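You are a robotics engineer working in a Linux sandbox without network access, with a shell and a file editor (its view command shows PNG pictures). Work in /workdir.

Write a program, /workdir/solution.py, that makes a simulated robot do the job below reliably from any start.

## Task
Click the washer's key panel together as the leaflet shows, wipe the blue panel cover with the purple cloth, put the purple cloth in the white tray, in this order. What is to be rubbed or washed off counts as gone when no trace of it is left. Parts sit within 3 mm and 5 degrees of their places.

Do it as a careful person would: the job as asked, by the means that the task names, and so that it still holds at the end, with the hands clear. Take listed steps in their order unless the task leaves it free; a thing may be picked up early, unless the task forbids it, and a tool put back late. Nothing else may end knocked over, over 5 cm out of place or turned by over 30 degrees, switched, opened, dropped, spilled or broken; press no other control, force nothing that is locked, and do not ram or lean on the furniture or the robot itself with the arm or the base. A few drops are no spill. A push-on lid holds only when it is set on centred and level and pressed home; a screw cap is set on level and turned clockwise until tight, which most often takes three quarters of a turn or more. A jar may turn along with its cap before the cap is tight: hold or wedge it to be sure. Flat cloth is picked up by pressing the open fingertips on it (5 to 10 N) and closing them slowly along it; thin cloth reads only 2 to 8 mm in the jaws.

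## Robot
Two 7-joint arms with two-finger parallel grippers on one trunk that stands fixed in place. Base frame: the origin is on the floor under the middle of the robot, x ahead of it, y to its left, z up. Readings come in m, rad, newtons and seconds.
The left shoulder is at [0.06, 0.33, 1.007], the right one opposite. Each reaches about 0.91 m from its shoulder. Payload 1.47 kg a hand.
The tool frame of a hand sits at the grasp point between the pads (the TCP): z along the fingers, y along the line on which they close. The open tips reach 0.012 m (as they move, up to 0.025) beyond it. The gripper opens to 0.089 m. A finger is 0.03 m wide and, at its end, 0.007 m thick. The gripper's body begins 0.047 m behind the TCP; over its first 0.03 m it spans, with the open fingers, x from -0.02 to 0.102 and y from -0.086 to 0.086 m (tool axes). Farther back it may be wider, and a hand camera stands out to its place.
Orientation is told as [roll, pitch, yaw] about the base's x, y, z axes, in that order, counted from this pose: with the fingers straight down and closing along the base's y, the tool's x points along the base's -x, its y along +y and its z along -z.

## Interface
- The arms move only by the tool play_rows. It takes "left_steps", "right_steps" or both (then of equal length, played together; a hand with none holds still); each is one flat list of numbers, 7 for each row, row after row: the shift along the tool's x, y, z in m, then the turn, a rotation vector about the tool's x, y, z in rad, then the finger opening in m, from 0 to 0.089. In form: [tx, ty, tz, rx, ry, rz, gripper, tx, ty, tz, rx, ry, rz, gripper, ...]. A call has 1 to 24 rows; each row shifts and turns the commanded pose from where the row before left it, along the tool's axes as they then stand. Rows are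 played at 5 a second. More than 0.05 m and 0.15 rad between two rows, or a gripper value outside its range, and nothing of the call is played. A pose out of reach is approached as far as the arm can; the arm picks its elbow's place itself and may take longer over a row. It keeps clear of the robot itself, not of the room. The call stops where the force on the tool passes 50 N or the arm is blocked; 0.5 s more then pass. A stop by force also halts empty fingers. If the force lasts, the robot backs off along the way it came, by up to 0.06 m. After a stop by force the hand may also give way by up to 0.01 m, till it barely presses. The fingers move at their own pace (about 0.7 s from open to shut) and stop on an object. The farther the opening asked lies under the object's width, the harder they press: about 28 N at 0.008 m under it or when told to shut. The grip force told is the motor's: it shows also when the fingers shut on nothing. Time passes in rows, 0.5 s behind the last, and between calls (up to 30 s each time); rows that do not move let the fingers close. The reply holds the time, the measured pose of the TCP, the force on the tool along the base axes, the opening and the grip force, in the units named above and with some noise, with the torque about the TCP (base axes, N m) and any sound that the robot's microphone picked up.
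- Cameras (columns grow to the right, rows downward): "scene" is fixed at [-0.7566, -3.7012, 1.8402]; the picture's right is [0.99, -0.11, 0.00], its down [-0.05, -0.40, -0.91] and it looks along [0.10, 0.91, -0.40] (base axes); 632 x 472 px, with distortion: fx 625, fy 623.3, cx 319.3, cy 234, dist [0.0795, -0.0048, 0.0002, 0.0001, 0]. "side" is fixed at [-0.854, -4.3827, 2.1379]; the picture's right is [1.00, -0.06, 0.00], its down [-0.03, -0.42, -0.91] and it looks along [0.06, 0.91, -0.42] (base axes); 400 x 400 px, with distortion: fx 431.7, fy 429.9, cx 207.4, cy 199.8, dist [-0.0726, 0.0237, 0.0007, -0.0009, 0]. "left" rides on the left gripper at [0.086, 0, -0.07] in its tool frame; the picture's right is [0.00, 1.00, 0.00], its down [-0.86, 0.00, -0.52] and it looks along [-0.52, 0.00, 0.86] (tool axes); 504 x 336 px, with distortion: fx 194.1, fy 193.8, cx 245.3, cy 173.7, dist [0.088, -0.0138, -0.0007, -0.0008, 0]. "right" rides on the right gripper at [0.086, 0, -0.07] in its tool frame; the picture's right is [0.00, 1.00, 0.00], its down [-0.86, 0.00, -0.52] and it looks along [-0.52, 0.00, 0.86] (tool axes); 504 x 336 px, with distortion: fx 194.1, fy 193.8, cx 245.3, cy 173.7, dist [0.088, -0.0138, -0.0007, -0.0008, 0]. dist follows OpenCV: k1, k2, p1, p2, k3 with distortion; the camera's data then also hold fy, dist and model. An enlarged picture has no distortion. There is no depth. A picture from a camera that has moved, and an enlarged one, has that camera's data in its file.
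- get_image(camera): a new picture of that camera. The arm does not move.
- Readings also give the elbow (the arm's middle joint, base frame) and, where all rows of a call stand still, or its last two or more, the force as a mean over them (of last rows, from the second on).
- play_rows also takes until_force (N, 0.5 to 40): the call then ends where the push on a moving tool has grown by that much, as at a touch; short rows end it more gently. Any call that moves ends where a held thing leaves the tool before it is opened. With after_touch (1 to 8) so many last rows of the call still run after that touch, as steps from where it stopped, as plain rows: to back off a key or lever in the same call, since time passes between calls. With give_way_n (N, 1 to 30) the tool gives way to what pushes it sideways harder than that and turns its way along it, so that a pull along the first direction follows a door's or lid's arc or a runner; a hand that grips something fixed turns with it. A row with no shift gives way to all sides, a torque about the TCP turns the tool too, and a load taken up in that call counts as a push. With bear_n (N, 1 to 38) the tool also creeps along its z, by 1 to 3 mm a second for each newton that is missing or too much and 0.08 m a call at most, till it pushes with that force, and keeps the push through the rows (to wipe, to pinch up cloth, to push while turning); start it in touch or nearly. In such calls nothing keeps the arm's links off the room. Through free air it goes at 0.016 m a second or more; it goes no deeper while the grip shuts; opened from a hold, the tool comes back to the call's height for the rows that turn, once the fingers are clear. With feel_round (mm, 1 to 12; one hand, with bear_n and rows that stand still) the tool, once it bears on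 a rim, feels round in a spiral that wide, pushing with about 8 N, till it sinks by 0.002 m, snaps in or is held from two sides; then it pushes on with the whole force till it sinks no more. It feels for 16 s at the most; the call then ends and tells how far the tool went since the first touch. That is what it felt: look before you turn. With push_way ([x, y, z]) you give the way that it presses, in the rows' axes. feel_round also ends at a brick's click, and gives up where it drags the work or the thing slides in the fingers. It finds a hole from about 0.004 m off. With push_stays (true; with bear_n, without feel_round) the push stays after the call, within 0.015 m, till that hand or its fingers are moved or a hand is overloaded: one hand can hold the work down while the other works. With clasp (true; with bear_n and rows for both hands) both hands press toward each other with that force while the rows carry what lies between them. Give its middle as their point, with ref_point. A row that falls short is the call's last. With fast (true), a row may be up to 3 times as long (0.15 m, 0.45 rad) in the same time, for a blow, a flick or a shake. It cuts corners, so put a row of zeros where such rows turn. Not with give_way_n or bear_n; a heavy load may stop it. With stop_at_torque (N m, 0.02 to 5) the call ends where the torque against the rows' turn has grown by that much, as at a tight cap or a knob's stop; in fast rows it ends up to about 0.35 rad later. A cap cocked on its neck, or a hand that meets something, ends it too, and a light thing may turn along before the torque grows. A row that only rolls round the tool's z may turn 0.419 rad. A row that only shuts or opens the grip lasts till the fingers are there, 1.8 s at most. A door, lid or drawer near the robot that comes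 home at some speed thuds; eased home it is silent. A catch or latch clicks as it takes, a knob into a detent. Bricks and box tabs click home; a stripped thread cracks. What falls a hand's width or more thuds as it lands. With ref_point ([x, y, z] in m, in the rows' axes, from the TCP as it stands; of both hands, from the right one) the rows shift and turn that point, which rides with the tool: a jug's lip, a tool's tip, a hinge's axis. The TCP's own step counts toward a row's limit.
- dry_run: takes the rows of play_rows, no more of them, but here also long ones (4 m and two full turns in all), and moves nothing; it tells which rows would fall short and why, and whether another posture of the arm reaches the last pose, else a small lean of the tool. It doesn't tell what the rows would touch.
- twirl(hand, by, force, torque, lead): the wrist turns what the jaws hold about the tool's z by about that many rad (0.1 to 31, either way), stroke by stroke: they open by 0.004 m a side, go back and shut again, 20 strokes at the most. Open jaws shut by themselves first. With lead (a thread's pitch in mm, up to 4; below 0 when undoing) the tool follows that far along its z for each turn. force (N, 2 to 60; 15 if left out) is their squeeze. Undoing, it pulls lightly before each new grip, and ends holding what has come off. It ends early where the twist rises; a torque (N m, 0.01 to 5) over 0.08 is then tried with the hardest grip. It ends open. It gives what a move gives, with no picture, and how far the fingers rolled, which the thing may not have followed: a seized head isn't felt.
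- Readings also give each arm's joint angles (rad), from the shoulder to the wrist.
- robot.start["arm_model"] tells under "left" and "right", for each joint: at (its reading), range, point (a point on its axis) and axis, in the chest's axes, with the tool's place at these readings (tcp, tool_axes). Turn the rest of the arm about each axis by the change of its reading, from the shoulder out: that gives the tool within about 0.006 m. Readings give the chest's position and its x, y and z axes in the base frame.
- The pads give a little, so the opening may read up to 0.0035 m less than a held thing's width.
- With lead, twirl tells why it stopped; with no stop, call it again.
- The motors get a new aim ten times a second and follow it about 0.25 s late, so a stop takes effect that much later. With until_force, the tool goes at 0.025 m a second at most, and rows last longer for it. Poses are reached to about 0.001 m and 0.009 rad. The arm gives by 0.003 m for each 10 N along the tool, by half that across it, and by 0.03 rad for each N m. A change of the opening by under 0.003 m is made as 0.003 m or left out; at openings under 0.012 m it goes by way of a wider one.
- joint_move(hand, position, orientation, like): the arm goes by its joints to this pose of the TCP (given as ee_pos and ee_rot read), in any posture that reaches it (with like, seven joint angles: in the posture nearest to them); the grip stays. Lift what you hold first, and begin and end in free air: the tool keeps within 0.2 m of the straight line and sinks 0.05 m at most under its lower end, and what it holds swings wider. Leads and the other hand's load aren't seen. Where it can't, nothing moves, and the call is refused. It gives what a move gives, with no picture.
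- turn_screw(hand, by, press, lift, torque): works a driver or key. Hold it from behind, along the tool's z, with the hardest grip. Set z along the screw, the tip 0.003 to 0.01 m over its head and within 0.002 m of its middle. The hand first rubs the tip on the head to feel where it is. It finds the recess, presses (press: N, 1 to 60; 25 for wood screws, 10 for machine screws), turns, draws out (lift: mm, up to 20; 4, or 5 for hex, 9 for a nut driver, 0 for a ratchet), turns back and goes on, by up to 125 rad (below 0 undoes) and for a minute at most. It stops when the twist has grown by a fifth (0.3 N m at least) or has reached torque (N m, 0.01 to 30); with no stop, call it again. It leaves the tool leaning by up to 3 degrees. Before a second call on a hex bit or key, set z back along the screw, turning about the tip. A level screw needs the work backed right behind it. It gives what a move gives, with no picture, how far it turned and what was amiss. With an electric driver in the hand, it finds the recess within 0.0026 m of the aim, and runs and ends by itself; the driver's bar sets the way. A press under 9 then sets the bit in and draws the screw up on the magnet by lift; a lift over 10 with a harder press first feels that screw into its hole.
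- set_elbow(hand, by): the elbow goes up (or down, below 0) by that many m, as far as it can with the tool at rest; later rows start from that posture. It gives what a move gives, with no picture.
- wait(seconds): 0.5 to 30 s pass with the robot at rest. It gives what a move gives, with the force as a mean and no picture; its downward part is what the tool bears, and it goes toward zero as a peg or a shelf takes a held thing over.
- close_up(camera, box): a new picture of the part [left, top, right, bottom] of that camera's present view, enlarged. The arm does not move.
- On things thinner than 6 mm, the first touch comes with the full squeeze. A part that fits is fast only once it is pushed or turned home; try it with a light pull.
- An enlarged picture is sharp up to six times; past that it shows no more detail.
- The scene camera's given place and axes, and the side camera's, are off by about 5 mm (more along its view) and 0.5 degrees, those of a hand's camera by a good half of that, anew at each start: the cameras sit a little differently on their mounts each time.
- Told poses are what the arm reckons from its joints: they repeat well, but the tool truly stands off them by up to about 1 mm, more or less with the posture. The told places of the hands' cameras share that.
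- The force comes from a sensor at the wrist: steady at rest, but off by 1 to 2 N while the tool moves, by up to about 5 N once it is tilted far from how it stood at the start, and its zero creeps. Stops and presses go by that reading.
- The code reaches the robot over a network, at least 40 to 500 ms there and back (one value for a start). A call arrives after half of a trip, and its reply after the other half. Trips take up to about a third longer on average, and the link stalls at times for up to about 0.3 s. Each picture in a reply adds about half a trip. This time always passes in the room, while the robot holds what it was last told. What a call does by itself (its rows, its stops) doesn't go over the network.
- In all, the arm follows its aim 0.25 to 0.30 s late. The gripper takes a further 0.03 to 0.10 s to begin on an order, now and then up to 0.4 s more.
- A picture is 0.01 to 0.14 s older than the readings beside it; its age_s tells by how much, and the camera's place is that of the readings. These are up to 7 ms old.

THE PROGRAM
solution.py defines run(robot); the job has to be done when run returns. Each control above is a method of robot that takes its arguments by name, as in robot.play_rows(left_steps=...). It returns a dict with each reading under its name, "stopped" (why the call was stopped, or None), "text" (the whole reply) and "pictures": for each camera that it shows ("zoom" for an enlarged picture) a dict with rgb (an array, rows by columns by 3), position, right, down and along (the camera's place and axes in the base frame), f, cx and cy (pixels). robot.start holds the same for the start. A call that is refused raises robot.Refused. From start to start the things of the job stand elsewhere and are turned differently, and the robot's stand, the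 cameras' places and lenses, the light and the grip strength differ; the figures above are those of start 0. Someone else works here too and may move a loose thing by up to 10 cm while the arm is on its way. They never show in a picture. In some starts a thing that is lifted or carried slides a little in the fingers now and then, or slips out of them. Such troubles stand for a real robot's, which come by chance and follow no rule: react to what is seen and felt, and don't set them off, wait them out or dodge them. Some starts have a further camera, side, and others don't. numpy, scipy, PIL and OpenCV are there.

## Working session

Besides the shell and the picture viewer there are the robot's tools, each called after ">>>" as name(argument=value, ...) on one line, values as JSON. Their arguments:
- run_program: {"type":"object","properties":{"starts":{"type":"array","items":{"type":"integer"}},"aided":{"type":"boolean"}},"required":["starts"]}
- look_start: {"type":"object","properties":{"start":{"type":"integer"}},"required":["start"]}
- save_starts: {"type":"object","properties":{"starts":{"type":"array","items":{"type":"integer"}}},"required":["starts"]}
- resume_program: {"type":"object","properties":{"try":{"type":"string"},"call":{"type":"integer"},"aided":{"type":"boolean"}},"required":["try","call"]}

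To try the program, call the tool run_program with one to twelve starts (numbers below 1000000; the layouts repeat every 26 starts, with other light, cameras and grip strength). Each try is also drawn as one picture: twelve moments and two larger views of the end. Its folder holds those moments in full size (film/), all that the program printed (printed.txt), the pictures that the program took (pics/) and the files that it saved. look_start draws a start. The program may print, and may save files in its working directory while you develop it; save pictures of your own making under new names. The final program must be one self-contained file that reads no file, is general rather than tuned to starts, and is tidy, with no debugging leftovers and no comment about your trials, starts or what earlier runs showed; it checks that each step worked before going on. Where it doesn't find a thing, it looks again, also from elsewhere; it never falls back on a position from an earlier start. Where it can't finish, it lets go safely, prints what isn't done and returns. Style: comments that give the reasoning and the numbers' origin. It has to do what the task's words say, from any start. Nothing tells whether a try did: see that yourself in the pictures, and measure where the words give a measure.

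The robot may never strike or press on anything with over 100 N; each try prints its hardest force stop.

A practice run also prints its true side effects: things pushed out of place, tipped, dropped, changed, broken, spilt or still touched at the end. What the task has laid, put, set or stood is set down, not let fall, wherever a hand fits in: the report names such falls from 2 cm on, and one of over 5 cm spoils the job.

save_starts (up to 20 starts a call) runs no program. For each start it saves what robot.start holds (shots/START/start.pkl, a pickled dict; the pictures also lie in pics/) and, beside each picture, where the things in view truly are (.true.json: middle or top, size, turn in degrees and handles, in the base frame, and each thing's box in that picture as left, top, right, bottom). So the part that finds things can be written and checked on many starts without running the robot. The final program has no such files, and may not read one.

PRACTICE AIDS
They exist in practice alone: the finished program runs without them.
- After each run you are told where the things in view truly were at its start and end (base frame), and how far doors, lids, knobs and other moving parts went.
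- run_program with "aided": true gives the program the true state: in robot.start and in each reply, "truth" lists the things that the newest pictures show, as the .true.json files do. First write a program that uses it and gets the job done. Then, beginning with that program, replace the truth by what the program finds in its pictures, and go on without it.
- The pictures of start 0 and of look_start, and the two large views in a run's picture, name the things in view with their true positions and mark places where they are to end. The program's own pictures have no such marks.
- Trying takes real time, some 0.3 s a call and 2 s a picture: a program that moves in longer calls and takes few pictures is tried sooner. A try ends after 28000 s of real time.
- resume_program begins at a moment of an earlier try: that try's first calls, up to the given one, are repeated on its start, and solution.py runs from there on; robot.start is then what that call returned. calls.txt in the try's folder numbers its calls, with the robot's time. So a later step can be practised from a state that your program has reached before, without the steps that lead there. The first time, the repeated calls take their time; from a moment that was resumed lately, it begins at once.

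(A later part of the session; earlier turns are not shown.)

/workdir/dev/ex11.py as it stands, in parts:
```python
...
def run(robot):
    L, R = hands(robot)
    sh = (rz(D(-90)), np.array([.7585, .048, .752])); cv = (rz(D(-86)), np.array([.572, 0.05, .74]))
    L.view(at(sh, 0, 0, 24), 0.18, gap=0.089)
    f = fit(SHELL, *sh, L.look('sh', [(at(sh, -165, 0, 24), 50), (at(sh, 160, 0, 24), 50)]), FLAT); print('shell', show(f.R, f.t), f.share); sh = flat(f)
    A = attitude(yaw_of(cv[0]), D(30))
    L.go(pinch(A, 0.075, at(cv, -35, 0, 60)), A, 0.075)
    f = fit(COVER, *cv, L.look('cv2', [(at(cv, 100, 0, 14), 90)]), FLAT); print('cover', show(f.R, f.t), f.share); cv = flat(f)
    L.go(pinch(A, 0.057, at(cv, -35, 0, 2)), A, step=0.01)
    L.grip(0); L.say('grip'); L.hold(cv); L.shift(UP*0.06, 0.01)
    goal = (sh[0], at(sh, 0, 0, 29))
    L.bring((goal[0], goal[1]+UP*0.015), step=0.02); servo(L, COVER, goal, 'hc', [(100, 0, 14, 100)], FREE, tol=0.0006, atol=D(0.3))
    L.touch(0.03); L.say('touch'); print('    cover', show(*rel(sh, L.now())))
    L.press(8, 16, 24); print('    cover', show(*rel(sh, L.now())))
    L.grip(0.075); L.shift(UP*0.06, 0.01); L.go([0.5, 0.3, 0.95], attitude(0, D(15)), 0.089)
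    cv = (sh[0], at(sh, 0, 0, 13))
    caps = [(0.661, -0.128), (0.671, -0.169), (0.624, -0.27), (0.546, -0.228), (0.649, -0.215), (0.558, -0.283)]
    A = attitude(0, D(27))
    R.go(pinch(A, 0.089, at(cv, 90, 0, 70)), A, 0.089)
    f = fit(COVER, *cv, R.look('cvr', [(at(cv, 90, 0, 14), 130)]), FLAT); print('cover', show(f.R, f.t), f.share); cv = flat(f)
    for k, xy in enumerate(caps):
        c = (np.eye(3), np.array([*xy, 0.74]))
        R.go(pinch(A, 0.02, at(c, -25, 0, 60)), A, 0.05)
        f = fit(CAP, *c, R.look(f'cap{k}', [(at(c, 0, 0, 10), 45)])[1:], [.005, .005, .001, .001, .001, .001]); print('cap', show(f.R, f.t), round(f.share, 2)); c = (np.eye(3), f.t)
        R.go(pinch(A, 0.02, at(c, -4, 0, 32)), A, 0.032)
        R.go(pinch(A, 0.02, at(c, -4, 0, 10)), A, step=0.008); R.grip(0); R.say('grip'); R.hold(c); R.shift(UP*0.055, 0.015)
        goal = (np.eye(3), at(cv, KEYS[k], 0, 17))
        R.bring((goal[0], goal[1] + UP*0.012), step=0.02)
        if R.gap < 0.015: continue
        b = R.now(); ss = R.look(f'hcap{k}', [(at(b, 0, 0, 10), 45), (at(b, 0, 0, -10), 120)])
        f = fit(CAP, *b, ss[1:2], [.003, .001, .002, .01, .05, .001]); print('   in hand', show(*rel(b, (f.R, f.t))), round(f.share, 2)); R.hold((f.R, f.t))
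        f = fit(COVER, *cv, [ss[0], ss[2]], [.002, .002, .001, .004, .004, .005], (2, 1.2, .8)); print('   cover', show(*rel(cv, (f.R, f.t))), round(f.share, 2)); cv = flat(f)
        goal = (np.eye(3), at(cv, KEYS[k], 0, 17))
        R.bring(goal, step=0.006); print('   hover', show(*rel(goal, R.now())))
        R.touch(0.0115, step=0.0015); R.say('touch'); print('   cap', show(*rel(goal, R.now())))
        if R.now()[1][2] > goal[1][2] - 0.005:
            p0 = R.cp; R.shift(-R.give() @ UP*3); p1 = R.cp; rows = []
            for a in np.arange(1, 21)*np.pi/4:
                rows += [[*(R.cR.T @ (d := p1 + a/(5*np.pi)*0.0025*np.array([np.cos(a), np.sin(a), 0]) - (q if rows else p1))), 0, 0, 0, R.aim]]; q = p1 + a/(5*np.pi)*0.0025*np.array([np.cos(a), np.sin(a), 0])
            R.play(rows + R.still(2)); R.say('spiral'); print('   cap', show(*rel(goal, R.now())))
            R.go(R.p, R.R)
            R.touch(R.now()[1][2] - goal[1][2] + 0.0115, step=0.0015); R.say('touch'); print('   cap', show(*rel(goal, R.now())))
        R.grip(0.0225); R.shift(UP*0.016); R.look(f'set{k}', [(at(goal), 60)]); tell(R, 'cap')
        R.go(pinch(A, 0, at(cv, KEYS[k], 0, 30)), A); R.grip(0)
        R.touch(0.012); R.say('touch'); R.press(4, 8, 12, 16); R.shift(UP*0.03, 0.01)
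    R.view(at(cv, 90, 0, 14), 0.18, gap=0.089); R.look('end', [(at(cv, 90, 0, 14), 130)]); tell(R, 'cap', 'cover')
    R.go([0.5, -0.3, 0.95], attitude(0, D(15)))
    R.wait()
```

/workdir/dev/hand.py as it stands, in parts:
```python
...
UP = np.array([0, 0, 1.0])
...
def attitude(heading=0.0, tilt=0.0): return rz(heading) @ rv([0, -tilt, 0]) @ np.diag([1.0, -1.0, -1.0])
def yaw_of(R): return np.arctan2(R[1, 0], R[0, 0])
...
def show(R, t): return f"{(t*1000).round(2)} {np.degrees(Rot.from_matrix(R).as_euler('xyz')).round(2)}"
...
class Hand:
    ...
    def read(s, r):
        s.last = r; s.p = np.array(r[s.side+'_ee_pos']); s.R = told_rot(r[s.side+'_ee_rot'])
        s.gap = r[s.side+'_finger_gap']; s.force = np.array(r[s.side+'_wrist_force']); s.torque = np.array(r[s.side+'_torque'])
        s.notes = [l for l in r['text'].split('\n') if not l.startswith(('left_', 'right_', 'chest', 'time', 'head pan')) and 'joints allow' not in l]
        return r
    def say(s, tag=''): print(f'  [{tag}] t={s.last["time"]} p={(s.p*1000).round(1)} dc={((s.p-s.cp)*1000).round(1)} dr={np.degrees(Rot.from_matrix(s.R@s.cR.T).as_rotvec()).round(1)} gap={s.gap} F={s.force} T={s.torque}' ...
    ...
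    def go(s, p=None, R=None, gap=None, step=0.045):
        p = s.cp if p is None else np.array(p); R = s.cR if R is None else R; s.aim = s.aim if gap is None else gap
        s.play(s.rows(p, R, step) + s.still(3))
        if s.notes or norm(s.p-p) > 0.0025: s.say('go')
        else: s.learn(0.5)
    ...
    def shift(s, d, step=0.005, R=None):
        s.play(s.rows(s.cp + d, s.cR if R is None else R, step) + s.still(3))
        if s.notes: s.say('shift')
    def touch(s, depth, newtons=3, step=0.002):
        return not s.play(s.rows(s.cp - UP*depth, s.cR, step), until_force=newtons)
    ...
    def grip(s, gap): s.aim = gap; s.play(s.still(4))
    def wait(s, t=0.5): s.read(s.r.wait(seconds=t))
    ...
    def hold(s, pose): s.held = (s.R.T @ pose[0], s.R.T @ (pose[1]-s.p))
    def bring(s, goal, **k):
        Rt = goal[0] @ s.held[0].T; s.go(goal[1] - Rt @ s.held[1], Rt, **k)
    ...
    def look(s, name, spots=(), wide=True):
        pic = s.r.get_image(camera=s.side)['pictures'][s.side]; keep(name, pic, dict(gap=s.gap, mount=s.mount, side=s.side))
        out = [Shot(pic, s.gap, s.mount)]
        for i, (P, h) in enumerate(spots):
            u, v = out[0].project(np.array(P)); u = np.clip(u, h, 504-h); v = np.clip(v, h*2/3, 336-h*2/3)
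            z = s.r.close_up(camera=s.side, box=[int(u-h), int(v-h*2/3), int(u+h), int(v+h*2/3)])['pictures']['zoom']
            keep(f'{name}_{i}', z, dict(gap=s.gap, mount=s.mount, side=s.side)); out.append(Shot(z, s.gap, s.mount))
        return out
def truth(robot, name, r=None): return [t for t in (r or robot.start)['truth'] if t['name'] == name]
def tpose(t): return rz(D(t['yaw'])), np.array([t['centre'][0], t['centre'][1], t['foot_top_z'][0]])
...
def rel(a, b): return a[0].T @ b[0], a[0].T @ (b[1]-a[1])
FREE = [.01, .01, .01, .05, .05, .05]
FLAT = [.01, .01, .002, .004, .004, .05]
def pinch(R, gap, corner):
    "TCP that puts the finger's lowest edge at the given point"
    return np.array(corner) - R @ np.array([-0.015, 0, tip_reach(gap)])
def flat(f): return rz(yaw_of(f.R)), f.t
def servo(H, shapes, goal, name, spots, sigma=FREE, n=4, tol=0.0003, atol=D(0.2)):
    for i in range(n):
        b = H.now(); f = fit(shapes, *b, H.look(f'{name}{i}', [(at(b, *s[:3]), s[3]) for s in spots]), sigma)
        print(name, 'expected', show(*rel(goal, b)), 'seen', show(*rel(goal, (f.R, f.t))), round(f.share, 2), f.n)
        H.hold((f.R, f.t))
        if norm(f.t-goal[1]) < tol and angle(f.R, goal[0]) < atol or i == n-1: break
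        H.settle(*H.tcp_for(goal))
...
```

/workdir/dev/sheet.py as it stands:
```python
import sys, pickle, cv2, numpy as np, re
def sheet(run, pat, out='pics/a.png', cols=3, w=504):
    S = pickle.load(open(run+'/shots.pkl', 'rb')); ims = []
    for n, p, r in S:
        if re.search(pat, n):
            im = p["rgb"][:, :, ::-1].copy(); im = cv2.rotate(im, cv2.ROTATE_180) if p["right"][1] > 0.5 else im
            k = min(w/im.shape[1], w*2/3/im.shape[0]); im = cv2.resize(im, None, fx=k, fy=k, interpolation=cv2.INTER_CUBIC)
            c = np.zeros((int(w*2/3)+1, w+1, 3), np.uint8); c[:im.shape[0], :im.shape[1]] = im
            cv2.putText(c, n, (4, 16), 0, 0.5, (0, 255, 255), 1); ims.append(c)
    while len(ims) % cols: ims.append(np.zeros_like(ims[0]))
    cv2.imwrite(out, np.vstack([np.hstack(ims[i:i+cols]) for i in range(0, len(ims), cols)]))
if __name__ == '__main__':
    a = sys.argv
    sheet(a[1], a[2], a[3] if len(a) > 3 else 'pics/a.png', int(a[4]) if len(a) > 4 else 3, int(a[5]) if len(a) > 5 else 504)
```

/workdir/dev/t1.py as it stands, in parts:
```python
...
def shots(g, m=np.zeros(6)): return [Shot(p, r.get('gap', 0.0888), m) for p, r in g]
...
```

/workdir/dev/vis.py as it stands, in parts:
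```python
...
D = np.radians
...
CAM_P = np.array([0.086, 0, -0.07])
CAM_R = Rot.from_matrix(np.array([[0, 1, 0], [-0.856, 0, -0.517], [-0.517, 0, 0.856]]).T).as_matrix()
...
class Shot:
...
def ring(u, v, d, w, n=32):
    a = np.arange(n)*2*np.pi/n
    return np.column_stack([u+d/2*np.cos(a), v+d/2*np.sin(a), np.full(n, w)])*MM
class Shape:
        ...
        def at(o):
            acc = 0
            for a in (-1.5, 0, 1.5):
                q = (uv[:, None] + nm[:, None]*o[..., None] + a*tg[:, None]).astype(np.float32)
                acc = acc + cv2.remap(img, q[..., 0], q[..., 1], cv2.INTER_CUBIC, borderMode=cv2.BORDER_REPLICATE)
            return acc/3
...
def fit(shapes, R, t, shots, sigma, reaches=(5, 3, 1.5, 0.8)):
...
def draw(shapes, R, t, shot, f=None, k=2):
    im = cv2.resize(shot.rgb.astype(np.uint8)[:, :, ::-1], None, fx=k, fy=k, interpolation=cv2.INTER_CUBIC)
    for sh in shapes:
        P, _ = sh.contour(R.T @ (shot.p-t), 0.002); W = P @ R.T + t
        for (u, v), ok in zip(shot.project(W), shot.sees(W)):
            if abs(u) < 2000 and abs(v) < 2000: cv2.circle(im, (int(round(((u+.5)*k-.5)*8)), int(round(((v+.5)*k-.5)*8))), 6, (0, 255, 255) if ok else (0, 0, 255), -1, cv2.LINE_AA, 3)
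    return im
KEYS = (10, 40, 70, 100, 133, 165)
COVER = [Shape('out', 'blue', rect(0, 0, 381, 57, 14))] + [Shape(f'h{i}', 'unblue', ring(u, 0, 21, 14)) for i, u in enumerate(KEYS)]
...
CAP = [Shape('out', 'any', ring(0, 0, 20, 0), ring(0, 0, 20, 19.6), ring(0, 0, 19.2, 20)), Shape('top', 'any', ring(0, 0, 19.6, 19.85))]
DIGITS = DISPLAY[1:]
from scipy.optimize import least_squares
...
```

>>> resume_program(try="runs/013_start1", call=133, aided=true)

```text
start 1: the program ran to its end; ended at 523 s after 225 calls; force stops 0; side effects: none; picture: runs/014_start1/film.png
truly, at the start (base frame, m): green circuit board middle [0.668, 0.113, 0.747], turned -87.0 degrees; black display block middle [0.76, -0.252, 0.746], turned -126.0 degrees; blue panel cover middle [0.572, 0.05, 0.747], turned -86.0 degrees; silver key cap middle [0.624, -0.27, 0.75], turned 175.0 degrees; silver key cap middle [0.661, -0.128, 0.75], turned 178.0 degrees; silver key cap middle [0.546, -0.228, 0.75], turned -179.0 degrees; silver key cap middle [0.671, -0.169, 0.75], turned -159.0 degrees; red key cap middle [0.649, -0.215, 0.75], turned 168.0 degrees; green key cap middle [0.558, -0.283, 0.75], turned 152.0 degrees; purple cloth middle [0.62, 0.382, 0.743], its own corners [[0.53, 0.426, 0.742], [0.531, 0.425, 0.745], [0.71, 0.421, 0.745], [0.709, 0.424, 0.742]], 56% lying open; panel tray top [0.86, 0.385, 0.744], turned -90.0 degrees; teal t-shirt middle [0.771, -0.689, 0.742], its own corners (two of the hem, then the upper outer ends) [[0.565, -0.887, 0.742], [0.518, -0.557, 0.742], [0.85, -0.424, 0.743], [0.92, -0.923, 0.743]], the middle of its top edge [0.972, -0.661, 0.742], 100% lying open
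truly, at the end (base frame, m): green circuit board middle [0.76, 0.051, 0.767], turned -90.0 degrees; black display block middle [0.76, 0.156, 0.769], turned -90.0 degrees; blue panel cover middle [0.576, 0.054, 0.747], turned -88.0 degrees; silver key cap middle [0.747, -0.034, 0.772], turned 177.0 degrees; silver key cap middle [0.748, 0.027, 0.772], turned -170.0 degrees; silver key cap middle [0.752, -0.065, 0.772], turned 170.0 degrees; silver key cap middle [0.75, 0.001, 0.775], turned -109.0 degrees; red key cap middle [0.75, -0.097, 0.772], turned 157.0 degrees; green key cap middle [0.748, -0.124, 0.775], turned 167.0 degrees; purple cloth middle [0.62, 0.382, 0.743], its own corners [[0.53, 0.426, 0.742], [0.531, 0.425, 0.745], [0.71, 0.421, 0.745], [0.709, 0.424, 0.742]], 56% lying open; panel tray top [0.86, 0.385, 0.744], turned -90.0 degrees; beige panel shell middle [0.76, 0.05, 0.764], turned -90.0 degrees; white tray middle [0.86, 0.385, 0.755], turned -90.0 degrees
6.5 p=[ 750.2 -117.4  810.3] dc=[ 1.9 -0.9  8.7] dr=[ 0.4 -0.5 -0.4] gap=0.0195 F=[-2.  -2.9 10.5] T=[-0.06 -0.01 -0.03] 
   hover [ 2.24 -0.63  8.72] [ 0.41 -0.51 -0.38]
  [touch] t=487.8 p=[ 749.1 -117.1  810.9] dc=[0. 0. 0.] dr=[0. 0. 0.] gap=0.0195 F=[-1.1 -1.2  2.9] T=[-0.06  0.01 -0.03] ['stopped in row 3 ']
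   cap [ 1.22 -0.33  9.33] [ 0.41 -0.63 -0.38]
  [spiral] t=494.2 p=[ 746.2 -117.3  810.2] dc=[0.5 0.1 2.2] dr=[0.1 0.2 0. ] gap=0.0195 F=[ 1.1 -0.5  4.6] T=[ 0.   -0.01 -0.05] 
   cap [-1.83 -0.46  8.61] [ 0.51 -0.4  -0.38]
  [touch] t=496.9 p=[ 744.9 -117.   810.4] dc=[0. 0. 0.] dr=[0. 0. 0.] gap=0.0195 F=[-1.1 -0.4  2.7] T=[ 0.02  0.   -0.01] ['stopped in row 4 ']
   cap [-3.51 -0.15  8.78] [ 0.51  0.17 -0.26]
   TRUE [('silver key c', [0.747, -0.034, 0.772], 177.0, 87, [0.76, 0.784]), ('silver key c', [0.748, 0.027, 0.772], -170.0, 0, [0.762, 0.782]), ('silver key c', [0.752, -0.065, 0.772], 170.0, 91, [0.758, 0.785]), ('silver key c', [0.75, 0.001, 0.775], -109.0, 53, [0.759, 0.791]), ('red key cap', [0.75, -0.097, 0.772], 157.0, 91, [0.76, 0.783]), ('green key ca', [0.747, -0.118, 0.776], 153.0, 11, [0.764, 0.788])]
  [go] t=502.2 p=[ 756.  -121.6  807.8] dc=[ 1.8 -5.2  2.2] dr=[-0.5  0.  -0.4] gap=0.0232 F=[-1.8 -5.   5.8] T=[-0.23  0.04 -0.03] 
  [touch] t=505.4 p=[ 759.2 -116.5  806.7] dc=[0. 0. 0.] dr=[0. 0. 0.] gap=0.0 F=[0.5 0.2 1.7] T=[-0.04 -0.02 -0.03] ['stopped in row 5 ']
  [press 4] t=508.2 p=[ 758.9 -116.3  806.2] dc=[1.  0.6 3.5] dr=[ 0.1 -0.3  0.1] gap=0.0 F=[2.5 0.8 4.5] T=[-0.05 -0.06 -0.02] 
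  [press 8] t=509.8 p=[ 759.4 -116.   804.5] dc=[2.  1.  6.1] dr=[ 0.1 -0.5  0.2] gap=0.0 F=[3.  1.4 6.5] T=[-0.07 -0.04 -0.02] 
  [press 12] t=511.6 p=[ 760.2 -115.8  802.3] dc=[ 3.6  1.1 10.1] dr=[ 0.2 -0.8  0.1] gap=0.0 F=[ 2.4  0.4 10.3] T=[-0.03 -0.04  0.01] 
  [press 16] t=513.4 p=[ 760.  -115.9  802.1] dc=[ 4.6  1.7 16.5] dr=[ 0.3 -1.2  0.1] gap=0.0 F=[ 2.8  0.1 16. ] T=[-0.06 -0.03  0.  ] 
  [eased] t=515.4 p=[ 761.2 -115.4  802.4] dc=[-0.2  0.9  1.8] dr=[ 0.  -0.1 -0. ] gap=0.0 F=[-0.6  0.7  4.7] T=[-0.02  0.01 -0.02] 
   TRUE [('silver key c', [0.747, -0.034, 0.772], 177.0, 87, [0.76, 0.784]), ('silver key c', [0.748, 0.027, 0.772], -170.0, 0, [0.762, 0.782]), ('silver key c', [0.752, -0.065, 0.772], 170.0, 91, [0.758, 0.785]), ('silver key c', [0.75, 0.001, 0.775], -109.0, 53, [0.759, 0.791]), ('red key cap', [0.75, -0.097, 0.772], 157.0, 91, [0.76, 0.783]), ('green key ca', [0.748, -0.124, 0.775], 167.0, 27, [0.76, 0.79])]
```

```bash
cd /workdir; r=$(ls -d runs/* | tail -1); cut -c1-230 $r/printed.txt | grep -v TRUE | sed -e 's/dr=\[[^]]*\] //; s/T=\[[^]]*\] //' | head -90; python3 dev/sheet.py $r '^(cap[04]_|hcap[04]_|set._|end_)' pics/a.png 4 450
```

```text
shell [757.68  47.6  750.69] [ -0.1   -0.15 -90.06] 0.8901098901098901
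cover [570.49  48.34 740.22] [  0.11  -0.15 -86.26] 0.8923076923076924
  [grip] t=204.3 p=[568.4  81.3 767.8] dc=[ 0.1  0.1 -0.1] gap=0.0568 F=[-0.4 -0.1 -0.2] 
  [shift] t=206.0 p=[568.1  80.7 828.4] dc=[0. 0. 0.] gap=0.0224 F=[-0.1 -0.7 -0.5] ['stopped in row 7 (left hand): the held thing left the tool; the commanded pose is now the measured one']
hc expected [-0.02 -0.15 14.97] [-0.15  0.11 -0.  ] seen [ 2.61 -2.57  2.55] [ 0.54 -7.29  1.94] 0.09 50
hc expected [-0.51 -1.71 -0.04] [0.18 0.06 0.09] seen [  3.4    0.09 -13.39] [ 0.48 -2.22 -2.8 ] 0.12 72
hc expected [0.38 0.97 0.03] [ 0.05 -0.17  0.1 ] seen [  5.34   0.21 -15.14] [-0.48 -6.72 -1.76] 0.19 122
hc expected [ 0.97 -0.09  4.72] [ 1.21 -0.71 -1.48] seen [ 5.75 -0.83 -9.46] [ 1.53 -6.49 -1.96] 0.16 106
  [touch] t=219.3 p=[756.9  75.7 832.7] dc=[-0.2  0.   3.1] gap=0.0 F=[ 0.2 -0.5 -0.3] 
    cover [ 5.75 -0.53 -9.56] [ 1.53 -6.49 -1.96]
  [press 8] t=222.3 p=[755.   76.6 824.3] dc=[ 0.5 -0.   2.7] gap=0.0 F=[ 0.2 -0.4 -0.1] 
  [press 16] t=224.7 p=[749.5  78.7 808.1] dc=[0.  0.1 2.5] gap=0.0 F=[ 0.1 -0.3 -0.2] 
  [press 24] t=227.7 p=[747.2  79.9 800.1] dc=[ 5.3 -1.7 18.4] gap=0.0 F=[-1.3 -1.1 15.9] 
  [eased] t=229.7 p=[746.8  80.  800.4] dc=[0.7 0.6 3.2] gap=0.0 F=[ 1.4 -0.4  2.1] 
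    cover [  1.46 -10.44 -41.86] [ 1.64 -6.48 -1.95]
  [go] t=237.5 p=[501.9 304.2 948.3] dc=[ 1.9  4.2 -1.7] gap=0.0888 F=[ 0.2 -0.5 -0.3] 
cover [752.07  46.85 746.87] [  0.19   0.49 -90.17] 0.2898550724637681
cap [ 661.85 -128.08  739.83] [ 0.01  0.03 -0.  ] 0.97
  [grip] t=247.9 p=[ 660.2 -127.7  779.2] dc=[0.2 0.2 0.2] gap=0.0195 F=[-0.6 -0.1  1.1] 
   in hand [-0.53  0.5  -0.13] [0.37 3.15 0.01] 1.0
   cover [-0.15  1.4   1.62] [-0.06 -0.15  0.1 ] 0.31
  [go] t=255.1 p=[751.2  37.6 812.1] dc=[1.  0.5 7.2] gap=0.0195 F=[-2.   0.1  7.6] 
   hover [1.35 0.83 7.25] [ 0.53 -0.46 -0.02]
  [touch] t=256.3 p=[751.   37.4 812.3] dc=[0. 0. 0.] gap=0.0195 F=[-0.6 -0.1  2.8] ['stopped in row 3 ']
   cap [1.11 0.56 7.45] [ 0.43 -0.4  -0.08]
  [spiral] t=262.7 p=[747.6  37.1 812. ] dc=[0.1 0.2 2.9] gap=0.0195 F=[0.  1.  4.9] 
   cap [-2.29  0.23  7.15] [ 0.38 -0.4   0.01]
  [touch] t=265.5 p=[746.8  36.7 812.3] dc=[0. 0. 0.] gap=0.0195 F=[-0.8  0.2  2.8] ['stopped in row 4 ']
   cap [-3.29 -0.3   7.43] [ 0.18 -0.12  0.01]
  [go] t=270.7 p=[757.7  35.2 811.3] dc=[ 1.9 -1.8  4.4] gap=0.0227 F=[-0.3 -2.   6. ] 
  [touch] t=273.9 p=[757.   38.5 810.3] dc=[0. 0. 0.] gap=0.0 F=[-0.7  0.5  3.1] ['stopped in row 4 ']
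  [press 4] t=276.8 p=[755.3  38.1 809.7] dc=[-0.4  0.3  3.8] gap=0.0 F=[-0.2  1.8  6.1] 
  [press 8] t=278.4 p=[754.1  39.3 807.3] dc=[0.2 1.8 7. ] gap=0.0 F=[1.2 3.6 8.1] 
  [press 12] t=280.2 p=[751.8  39.4 798.7] dc=[-0.6  1.3  5.4] gap=0.0 F=[0.9 3.2 7. ] 
  [press 16] t=282.4 p=[751.4  39.3 797.8] dc=[ 2.4  1.7 17.2] gap=0.0 F=[ 0.6  1.6 18.1] 
  [eased] t=284.4 p=[752.3  39.7 798.1] dc=[-2.  -0.9  1.2] gap=0.0 F=[-2.6  0.1  6.5] 
  [go] t=288.6 p=[ 646.  -170.8  829.1] dc=[-2.  -1.8  0. ] gap=0.0504 F=[-0.8  0.2  0.8] 
cap [ 671.48 -169.09  739.81] [ 0.02  0.01 -0.  ] 0.9
  [go] t=290.3 p=[ 667.2 -171.3  800.3] dc=[-2.3 -2.2 -0.6] gap=0.0323 F=[-0.9  0.1  0.8] 
  [go] t=292.1 p=[ 667.3 -170.9  779.3] dc=[-2.2 -1.8  0.4] gap=0.0323 F=[-0.9 -0.2  1. ] 
  [grip] t=293.9 p=[ 667.3 -170.9  779.3] dc=[-2.2 -1.8  0.4] gap=0.0195 F=[-0.9 -0.2  1. ] 
  [go] t=299.1 p=[747.3   3.5 815.9] dc=[-2.  -1.7 -1.1] gap=0.0195 F=[-1.   0.   0.8] 
   in hand [ 2.05 -1.77 12.04] [ 0.45 12.6   0.07] 0.94
   cover [-0.56 -1.18 -0.39] [0.02 0.03 0.05] 0.32
  [go] t=301.7 p=[742.1   6.4 809. ] dc=[ 1.9 -1.3 18.5] gap=0.0195 F=[-6.2 -4.5 21.7] 
   hover [ 2.27 -1.28 18.65] [ 0.25 -0.86 -0.33]
  [touch] t=303.1 p=[742.6   6.9 809.6] dc=[0. 0. 0.] gap=0.0195 F=[-2.4 -0.1  3.9] ['stopped in row 4 ']
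   cap [ 2.82 -0.78 19.28] [ 0.3  -0.97 -0.41]
  [spiral] t=309.5 p=[740.3   6.9 809.4] dc=[1.2 0.5 2.9] gap=0.0195 F=[-0.3 -0.4  5.8] 
   cap [ 0.69 -0.66 19.17] [ 0.55 -1.38 -0.36]
  [touch] t=312.1 p=[740.7   7.3 809.4] dc=[0. 0. 0.] gap=0.0195 F=[-1.1  0.   3.3] ['stopped in row 3 ']
   cap [ 1.09 -0.25 19.17] [ 0.6  -1.38 -0.44]
  [go] t=317.4 p=[755.3   6.7 810.1] dc=[ 0.7 -0.9  3.6] gap=0.0224 F=[-2.2 -0.7  5.7] 
  [touch] t=320.3 p=[755.7   7.8 811.5] dc=[0. 0. 0.] gap=0.0 F=[-0.1  0.4  2.4] ['stopped in row 4 ']
  [press 4] t=323.1 p=[754.3   6.6 811.2] dc=[-0.1 -0.6  4. ] gap=0.0 F=[-0.3  0.   6.9] 
  [press 8] t=324.7 p=[753.3   8.  811.1] dc=[0.6 1.8 8.6] gap=0.0 F=[0.6 1.6 9.5] 
  [press 12] t=326.4 p=[752.3   9.3 810.3] dc=[ 1.1  3.1 13.5] gap=0.0 F=[-0.1  2.  14.1] 
  [press 16] t=328.0 p=[750.1  13.3 808.7] dc=[ 0.8  6.7 17.1] gap=0.0 F=[-0.4  4.5 17.2] 
  [eased] t=330.0 p=[751.   12.2 808.6] dc=[-2.3  0.3  1.7] gap=0.0 F=[-1.5  1.   5. ] 
cap [ 624.52 -270.56  739.93] [ 0.02  0.02 -0.  ] 0.96
  [grip] t=339.7 p=[ 622.  -270.8  779.4] dc=[-0.3 -0.2  0.2] gap=0.0195 F=[-0.8 -0.1  1.2] 
   in hand [ 3.1  -0.47 13.61] [ 0.15 11.98  0.02] 0.89
   cover [-0.91  0.25 -0.44] [ 0.02  0.06 -0.21] 0.35
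  [go] t=348.3 p=[744.6 -20.9 809.8] dc=[ 3.2  0.3 21. ] gap=0.0195 F=[-8.9 -5.4 23.5] 
   hover [ 3.79  0.64 21.28] [ 0.78 -1.43 -0.18]
  [touch] t=349.4 p=[744.8 -20.8 810.7] dc=[0. 0. 0.] gap=0.0195 F=[-3.5 -1.3  4. ] ['stopped in row 3 ']
   cap [ 4.01  0.71 22.19] [ 0.7  -1.49 -0.13]
  [spiral] t=355.9 p=[743.  -20.5 810. ] dc=[1.7 0.7 2.4] gap=0.0195 F=[-1.4 -0.3  5.7] 
   cap [ 2.38  1.05 21.58] [ 0.78 -1.89 -0.12]
  [touch] t=358.5 p=[743.4 -20.5 810.3] dc=[0. 0. 0.] gap=0.0195 F=[-1.9  0.   3.2] ['stopped in row 3 ']
   cap [ 2.78  1.05 21.88] [ 0.78 -1.89 -0.12]
  [go] t=363.8 p=[755.8 -23.3 808.1] dc=[ 1.2 -1.8  2. ] gap=0.0224 F=[-0.6 -1.7  4. ] 
  [touch] t=367.0 p=[758.7 -22.6 811. ] dc=[0. 0. 0.] gap=0.0 F=[-0.3 -0.4  2.2] ['stopped in row 3 ']
  [press 4] t=369.9 p=[758.7 -23.4 809.2] dc=[ 1.3 -0.2  2.4] gap=0.0 F=[ 2.5 -0.3  4. ] 
  [press 8] t=371.5 p=[759.6 -23.9 806.9] dc=[2.3 0.3 5.4] gap=0.0 F=[ 2.  -0.8  6.3] 
  [press 12] t=373.0 p=[761.1 -26.5 804. ] dc=[0. 0. 0.] gap=0.0 F=[ 0.2 -0.4  2.5] ['stopped in row 3 (right hand): the held thing left the tool; the commanded pose is now the measured one']
  [press 16] t=375.4 p=[762.4 -29.9 799.9] dc=[ 6.  -1.1 11.9] gap=0.0 F=[ 5.6 -1.9 11.7] 
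  [eased] t=377.2 p=[763.5 -28.3 799.6] dc=[-0.1  0.7 -0.4] gap=0.0 F=[ 0.6 -0.4  1.8] 
  [shift] t=378.2 p=[763.  -27.9 823.2] dc=[0. 0. 0.] gap=0.0 F=[-1.  -0.2  1.2] ['stopped in row 3 (right hand): the held thing left the tool; the commanded pose is now the measured one']
cap [ 546.84 -227.8   739.87] [-0.02  0.02  0.  ] 0.95
  [grip] t=386.1 p=[ 545.1 -227.6  778.8] dc=[ 0.1  0.1 -0.1] gap=0.0195 F=[-1.   0.1  1.2] 
   in hand [2.87 1.62 9.17] [ 0.47 12.45  0.07] 0.84
   cover [-0.21 -0.39  0.42] [-0.01 -0.01  0.38] 0.33
  [go] t=394.7 p=[745.3 -53.8 811.7] dc=[ 3.8 -1.3 18.5] gap=0.0195 F=[-6.7 -7.2 23.2] 
   hover [ 4.51 -1.24 18.84] [ 0.21 -1.48 -0.23]
  [touch] t=396.1 p=[745.7 -54.  812.2] dc=[0. 0. 0.] gap=0.0195 F=[-2.7 -1.8  4.3] ['stopped in row 4 ']
   cap [ 4.97 -1.42 19.37] [ 0.26 -1.59 -0.25]
  [spiral] t=402.5 p=[743.9 -54.1 812.1] dc=[1.7 0.3 2.9] gap=0.0195 F=[-0.7 -1.9  7.2] 
   cap [ 3.33 -1.48 19.34] [ 0.34 -1.93 -0.23]
  [touch] t=405.2 p=[744.2 -54.  812.3] dc=[0. 0. 0.] gap=0.0195 F=[-1.4 -1.3  3.6] ['stopped in row 4 ']
```

View /workdir/pics/a.png

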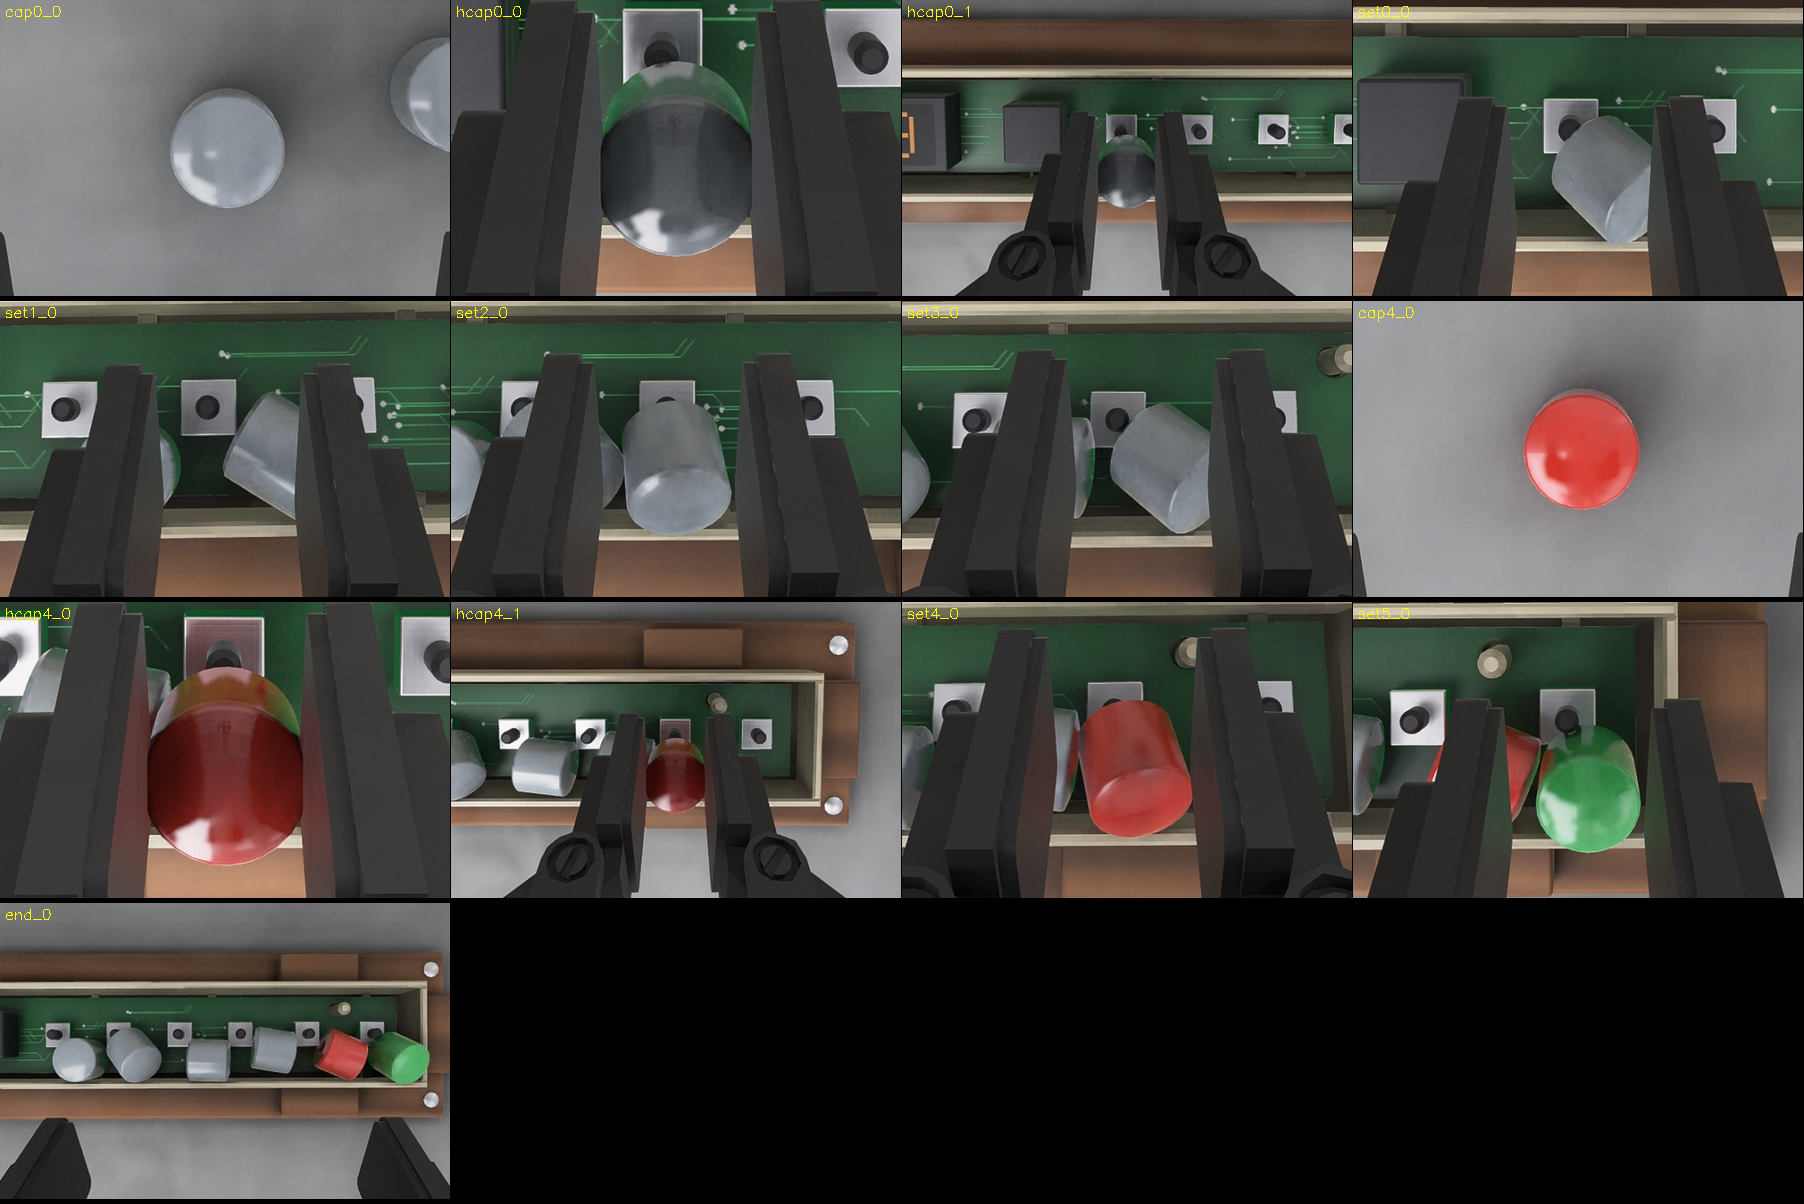

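```bash
cd /workdir; cat > dev/t2.py <<'EOF'
import sys; sys.path.insert(0, 'dev')
exec(open('dev/vis.py').read()); exec(open('dev/hand.py').read())
S = {n: (p, r) for n, p, r in pickle.load(open('runs/014_start1/shots.pkl', 'rb'))}
def sh(n): p, r = S[n]; return Shot(p, r['gap'], r['mount'])
ims = []
A = attitude(0, D(27))
for k in range(6):
    s = sh(f'hcap{k}_0'); w = sh(f'hcap{k}')
    Rt = w.toldR @ CAM_R.T; pt = w.toldp - Rt @ CAM_P
    c = (np.eye(3), np.zeros(3)); p = pinch(A, 0.02, at(c, -4, 0, 10))
    b = (Rt @ A.T, pt - Rt @ A.T @ p)
    f = fit(CAP, *b, [s], [.003, .001, .002, .01, .05, .001])
    print(k, show(*rel(b, (f.R, f.t))), round(f.share, 2), f.n)
    g = fit(CAP, *b, [s], [.003, .001, .002, .01, .05, .001], (2, 1.2, .6))
    print('  ', show(*rel(b, (g.R, g.t))), round(g.share, 2), g.n)
    if k in (0, 1, 4):
        ims += [np.vstack([draw(CAP, *b, s, k=1.1), draw(CAP, f.R, f.t, s, k=1.1)])]
cv2.imwrite('pics/a.png', np.hstack(ims))
EOF
python3 dev/t2.py
```

```text
0 [ 1.05  0.05 10.78] [ 0.5  12.63  0.09] 0.91 92
   [-1.69  0.11 -1.18] [0.5  3.17 0.02] 1.0 80
1 [ 0.99  0.   -1.  ] [0.32 2.95 0.02] 1.0 80
   [ 0.28 -0.02 -4.63] [ 0.2  -0.46 -0.  ] 0.95 81
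2 [ 2.92  0.36 13.27] [ 1.32 13.24  0.18] 0.76 77
   [-0.63  0.14 -1.31] [0.34 3.03 0.02] 1.0 84
3 [2.09 1.44 8.61] [ 0.37 12.56  0.05] 0.84 87
   [-0.07  1.24 -0.91] [0.05 3.92 0.  ] 0.54 48
4 [ 1.34  0.03 13.7 ] [ 0.32 13.98 -0.01] 0.96 97
   [-1.9  -0.01  0.07] [ 0.12  3.31 -0.01] 1.0 79
5 [ 1.9  -0.25 12.52] [-0.   12.04  0.02] 0.79 49
   [-1.32  0.06  0.64] [0.22 3.21 0.01] 1.0 79
```

View /workdir/pics/a.png

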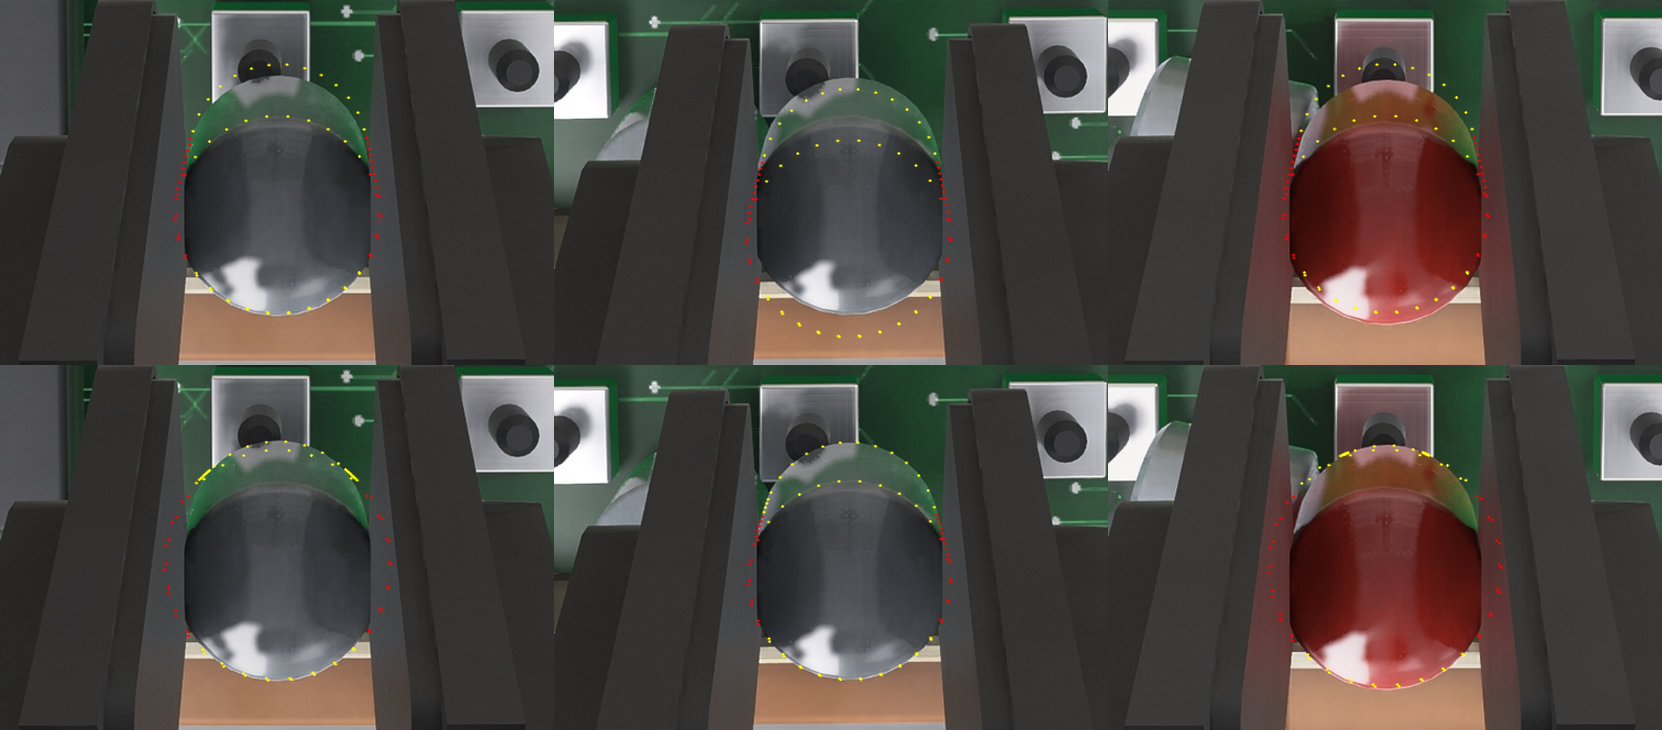

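```bash
cd /workdir; python3 - <<'EOF'
import pickle, cv2, numpy as np
S = {n: p for n, p, r in pickle.load(open('runs/014_start1/shots.pkl', 'rb'))}
def crop(n, x, y, r, k):
    im = cv2.rotate(S[n]['rgb'][:, :, ::-1], cv2.ROTATE_180) if S[n]['right'][1] > .5 else S[n]['rgb'][:, :, ::-1]
    s = im.shape[1]/450; x, y, r = int(x*s), int(y*s), int(r*s)
    return cv2.resize(im[max(y-r, 0):y+r, x-r:x+r], (520, 520), interpolation=cv2.INTER_CUBIC)
cv2.imwrite('pics/a.png', np.hstack([crop('set3_0', 265, 165, 85, 3), crop('end_0', 240, 155, 62, 3), crop('hcap4_1', 95, 165, 45, 3)]))
EOF
```

```text
(no output)
```

View /workdir/pics/a.png

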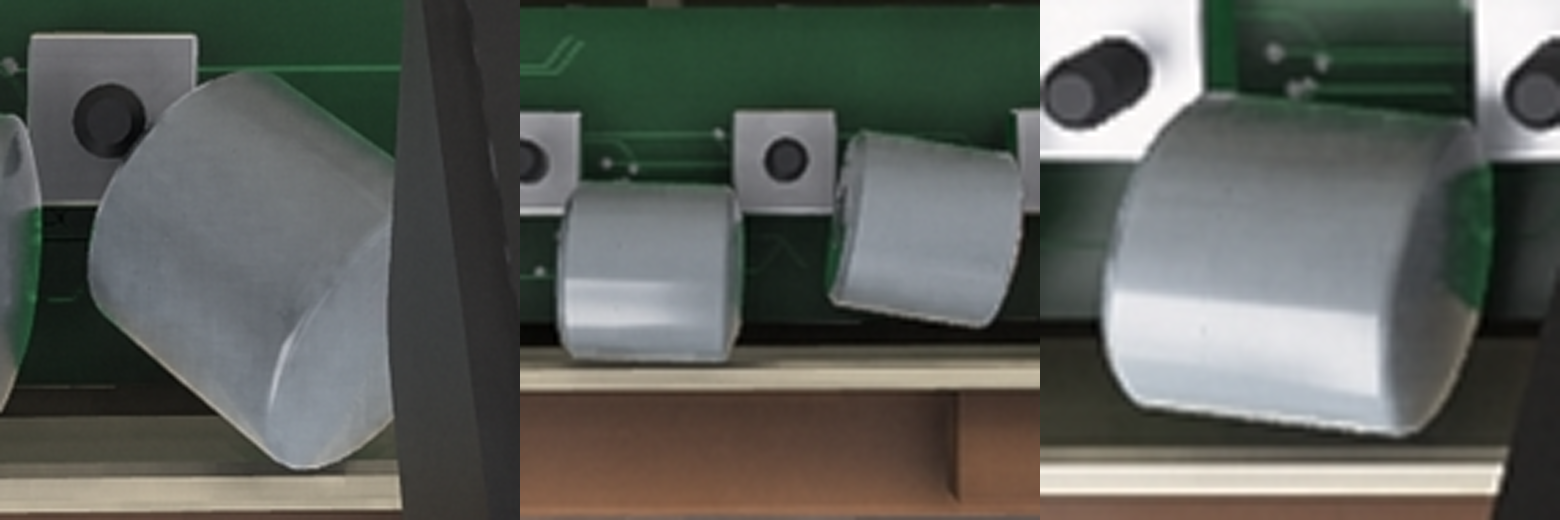

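```bash
cd /workdir; python3 - <<'EOF'
s = open('dev/vis.py').read()
i = s.index("CAP = ["); j = s.index("DIGITS =")
s = s[:i] + "CAP = [Shape('out', 'any', ring(0, 0, 18.8, 0), ring(0, 0, 20, 0.8), ring(0, 0, 20, 18.2), ring(0, 0, 19.2, 18.7), ring(0, 0, 6, 20)), Shape('top', 'any', ring(0, 0, 19.7, 18.4))]\n" + s[j:]
open('dev/vis.py', 'w').write(s)
s = open('dev/ex11.py').read()
i = s.index("    L.go(pinch(A, 0.075, at(cv, -35, 0, 60))"); j = s.index("    L.touch(0.03); L.say('touch'); print('    cover'")
s = s[:i] + '''    for attempt in range(4):
        L.go(pinch(A, 0.075, at(cv, -35, 0, 60)), A, 0.075); ss = L.look('cv2', [(at(cv, 100, 0, 14), 90)]); L.wait(); cv = tpose(truth(robot, 'blue panel cover', L.last)[0])
        f = fit(COVER, *cv, ss, FLAT); print('cover', show(f.R, f.t), f.share); cv = flat(f); A = attitude(yaw_of(cv[0]), D(30))
        L.go(pinch(A, 0.075, at(cv, -35, 0, 30)), A)
        L.go(pinch(A, 0.057, at(cv, -35, 0, 2)), A, step=0.01)
        L.grip(0); L.say('grip'); L.hold(cv); L.shift(UP*0.045, 0.01); L.wait()
        goal = (sh[0], at(sh, 0, 0, 29))
        if L.gap < 0.05: continue
        L.bring((goal[0], goal[1]+UP*0.008), step=0.02)
        if L.gap > 0.05: break
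    servo(L, COVER, goal, 'hc', [(100, 0, 14, 100)], FREE, tol=0.0006, atol=D(0.3))
''' + s[j:]
s = s.replace("[.003, .001, .002, .01, .05, .001])", "[.003, .001, .002, .01, .05, .001], (2, 1.2, .6))")
s = s.replace("print('cover', show(f.R, f.t), f.share); cv = flat(f)\n    for k", "print('cover', show(f.R, f.t), f.share); cv = flat(f)\n    if f.share < 0.6: return\n    for k")
s = s.replace("if R.gap < 0.015: continue", "if R.gap < 0.015: print('LOST CAP'); R.go([0.55, -0.2, 0.9], A, 0.089); continue")
s = s.replace("R.go(pinch(A, 0, at(cv, KEYS[k], 0, 30)), A); R.grip(0)", "R.shift(UP*0.006); R.grip(0); R.go(pinch(A, 0, at(cv, KEYS[k], 0, 30)), A)")
open('dev/ex11.py', 'w').write(s)
EOF
python3 dev/t2.py | grep '^  '; cat dev/vis.py dev/hand.py dev/ex11.py > solution.py
```

```text
   [-1.11  0.15  0.36] [0.63 1.55 0.01] 1.0 79
   [ 1.52 -0.02  0.57] [0.25 1.55 0.01] 1.0 79
   [-0.05  0.07  0.4 ] [0.23 1.72 0.01] 0.99 78
   [1.15 1.08 4.73] [2.54 8.61 0.19] 0.88 77
   [-1.23  0.01  1.82] [ 0.17  1.73 -0.  ] 1.0 78
   [-0.71  0.07  2.22] [0.25 1.58 0.01] 1.0 78
```

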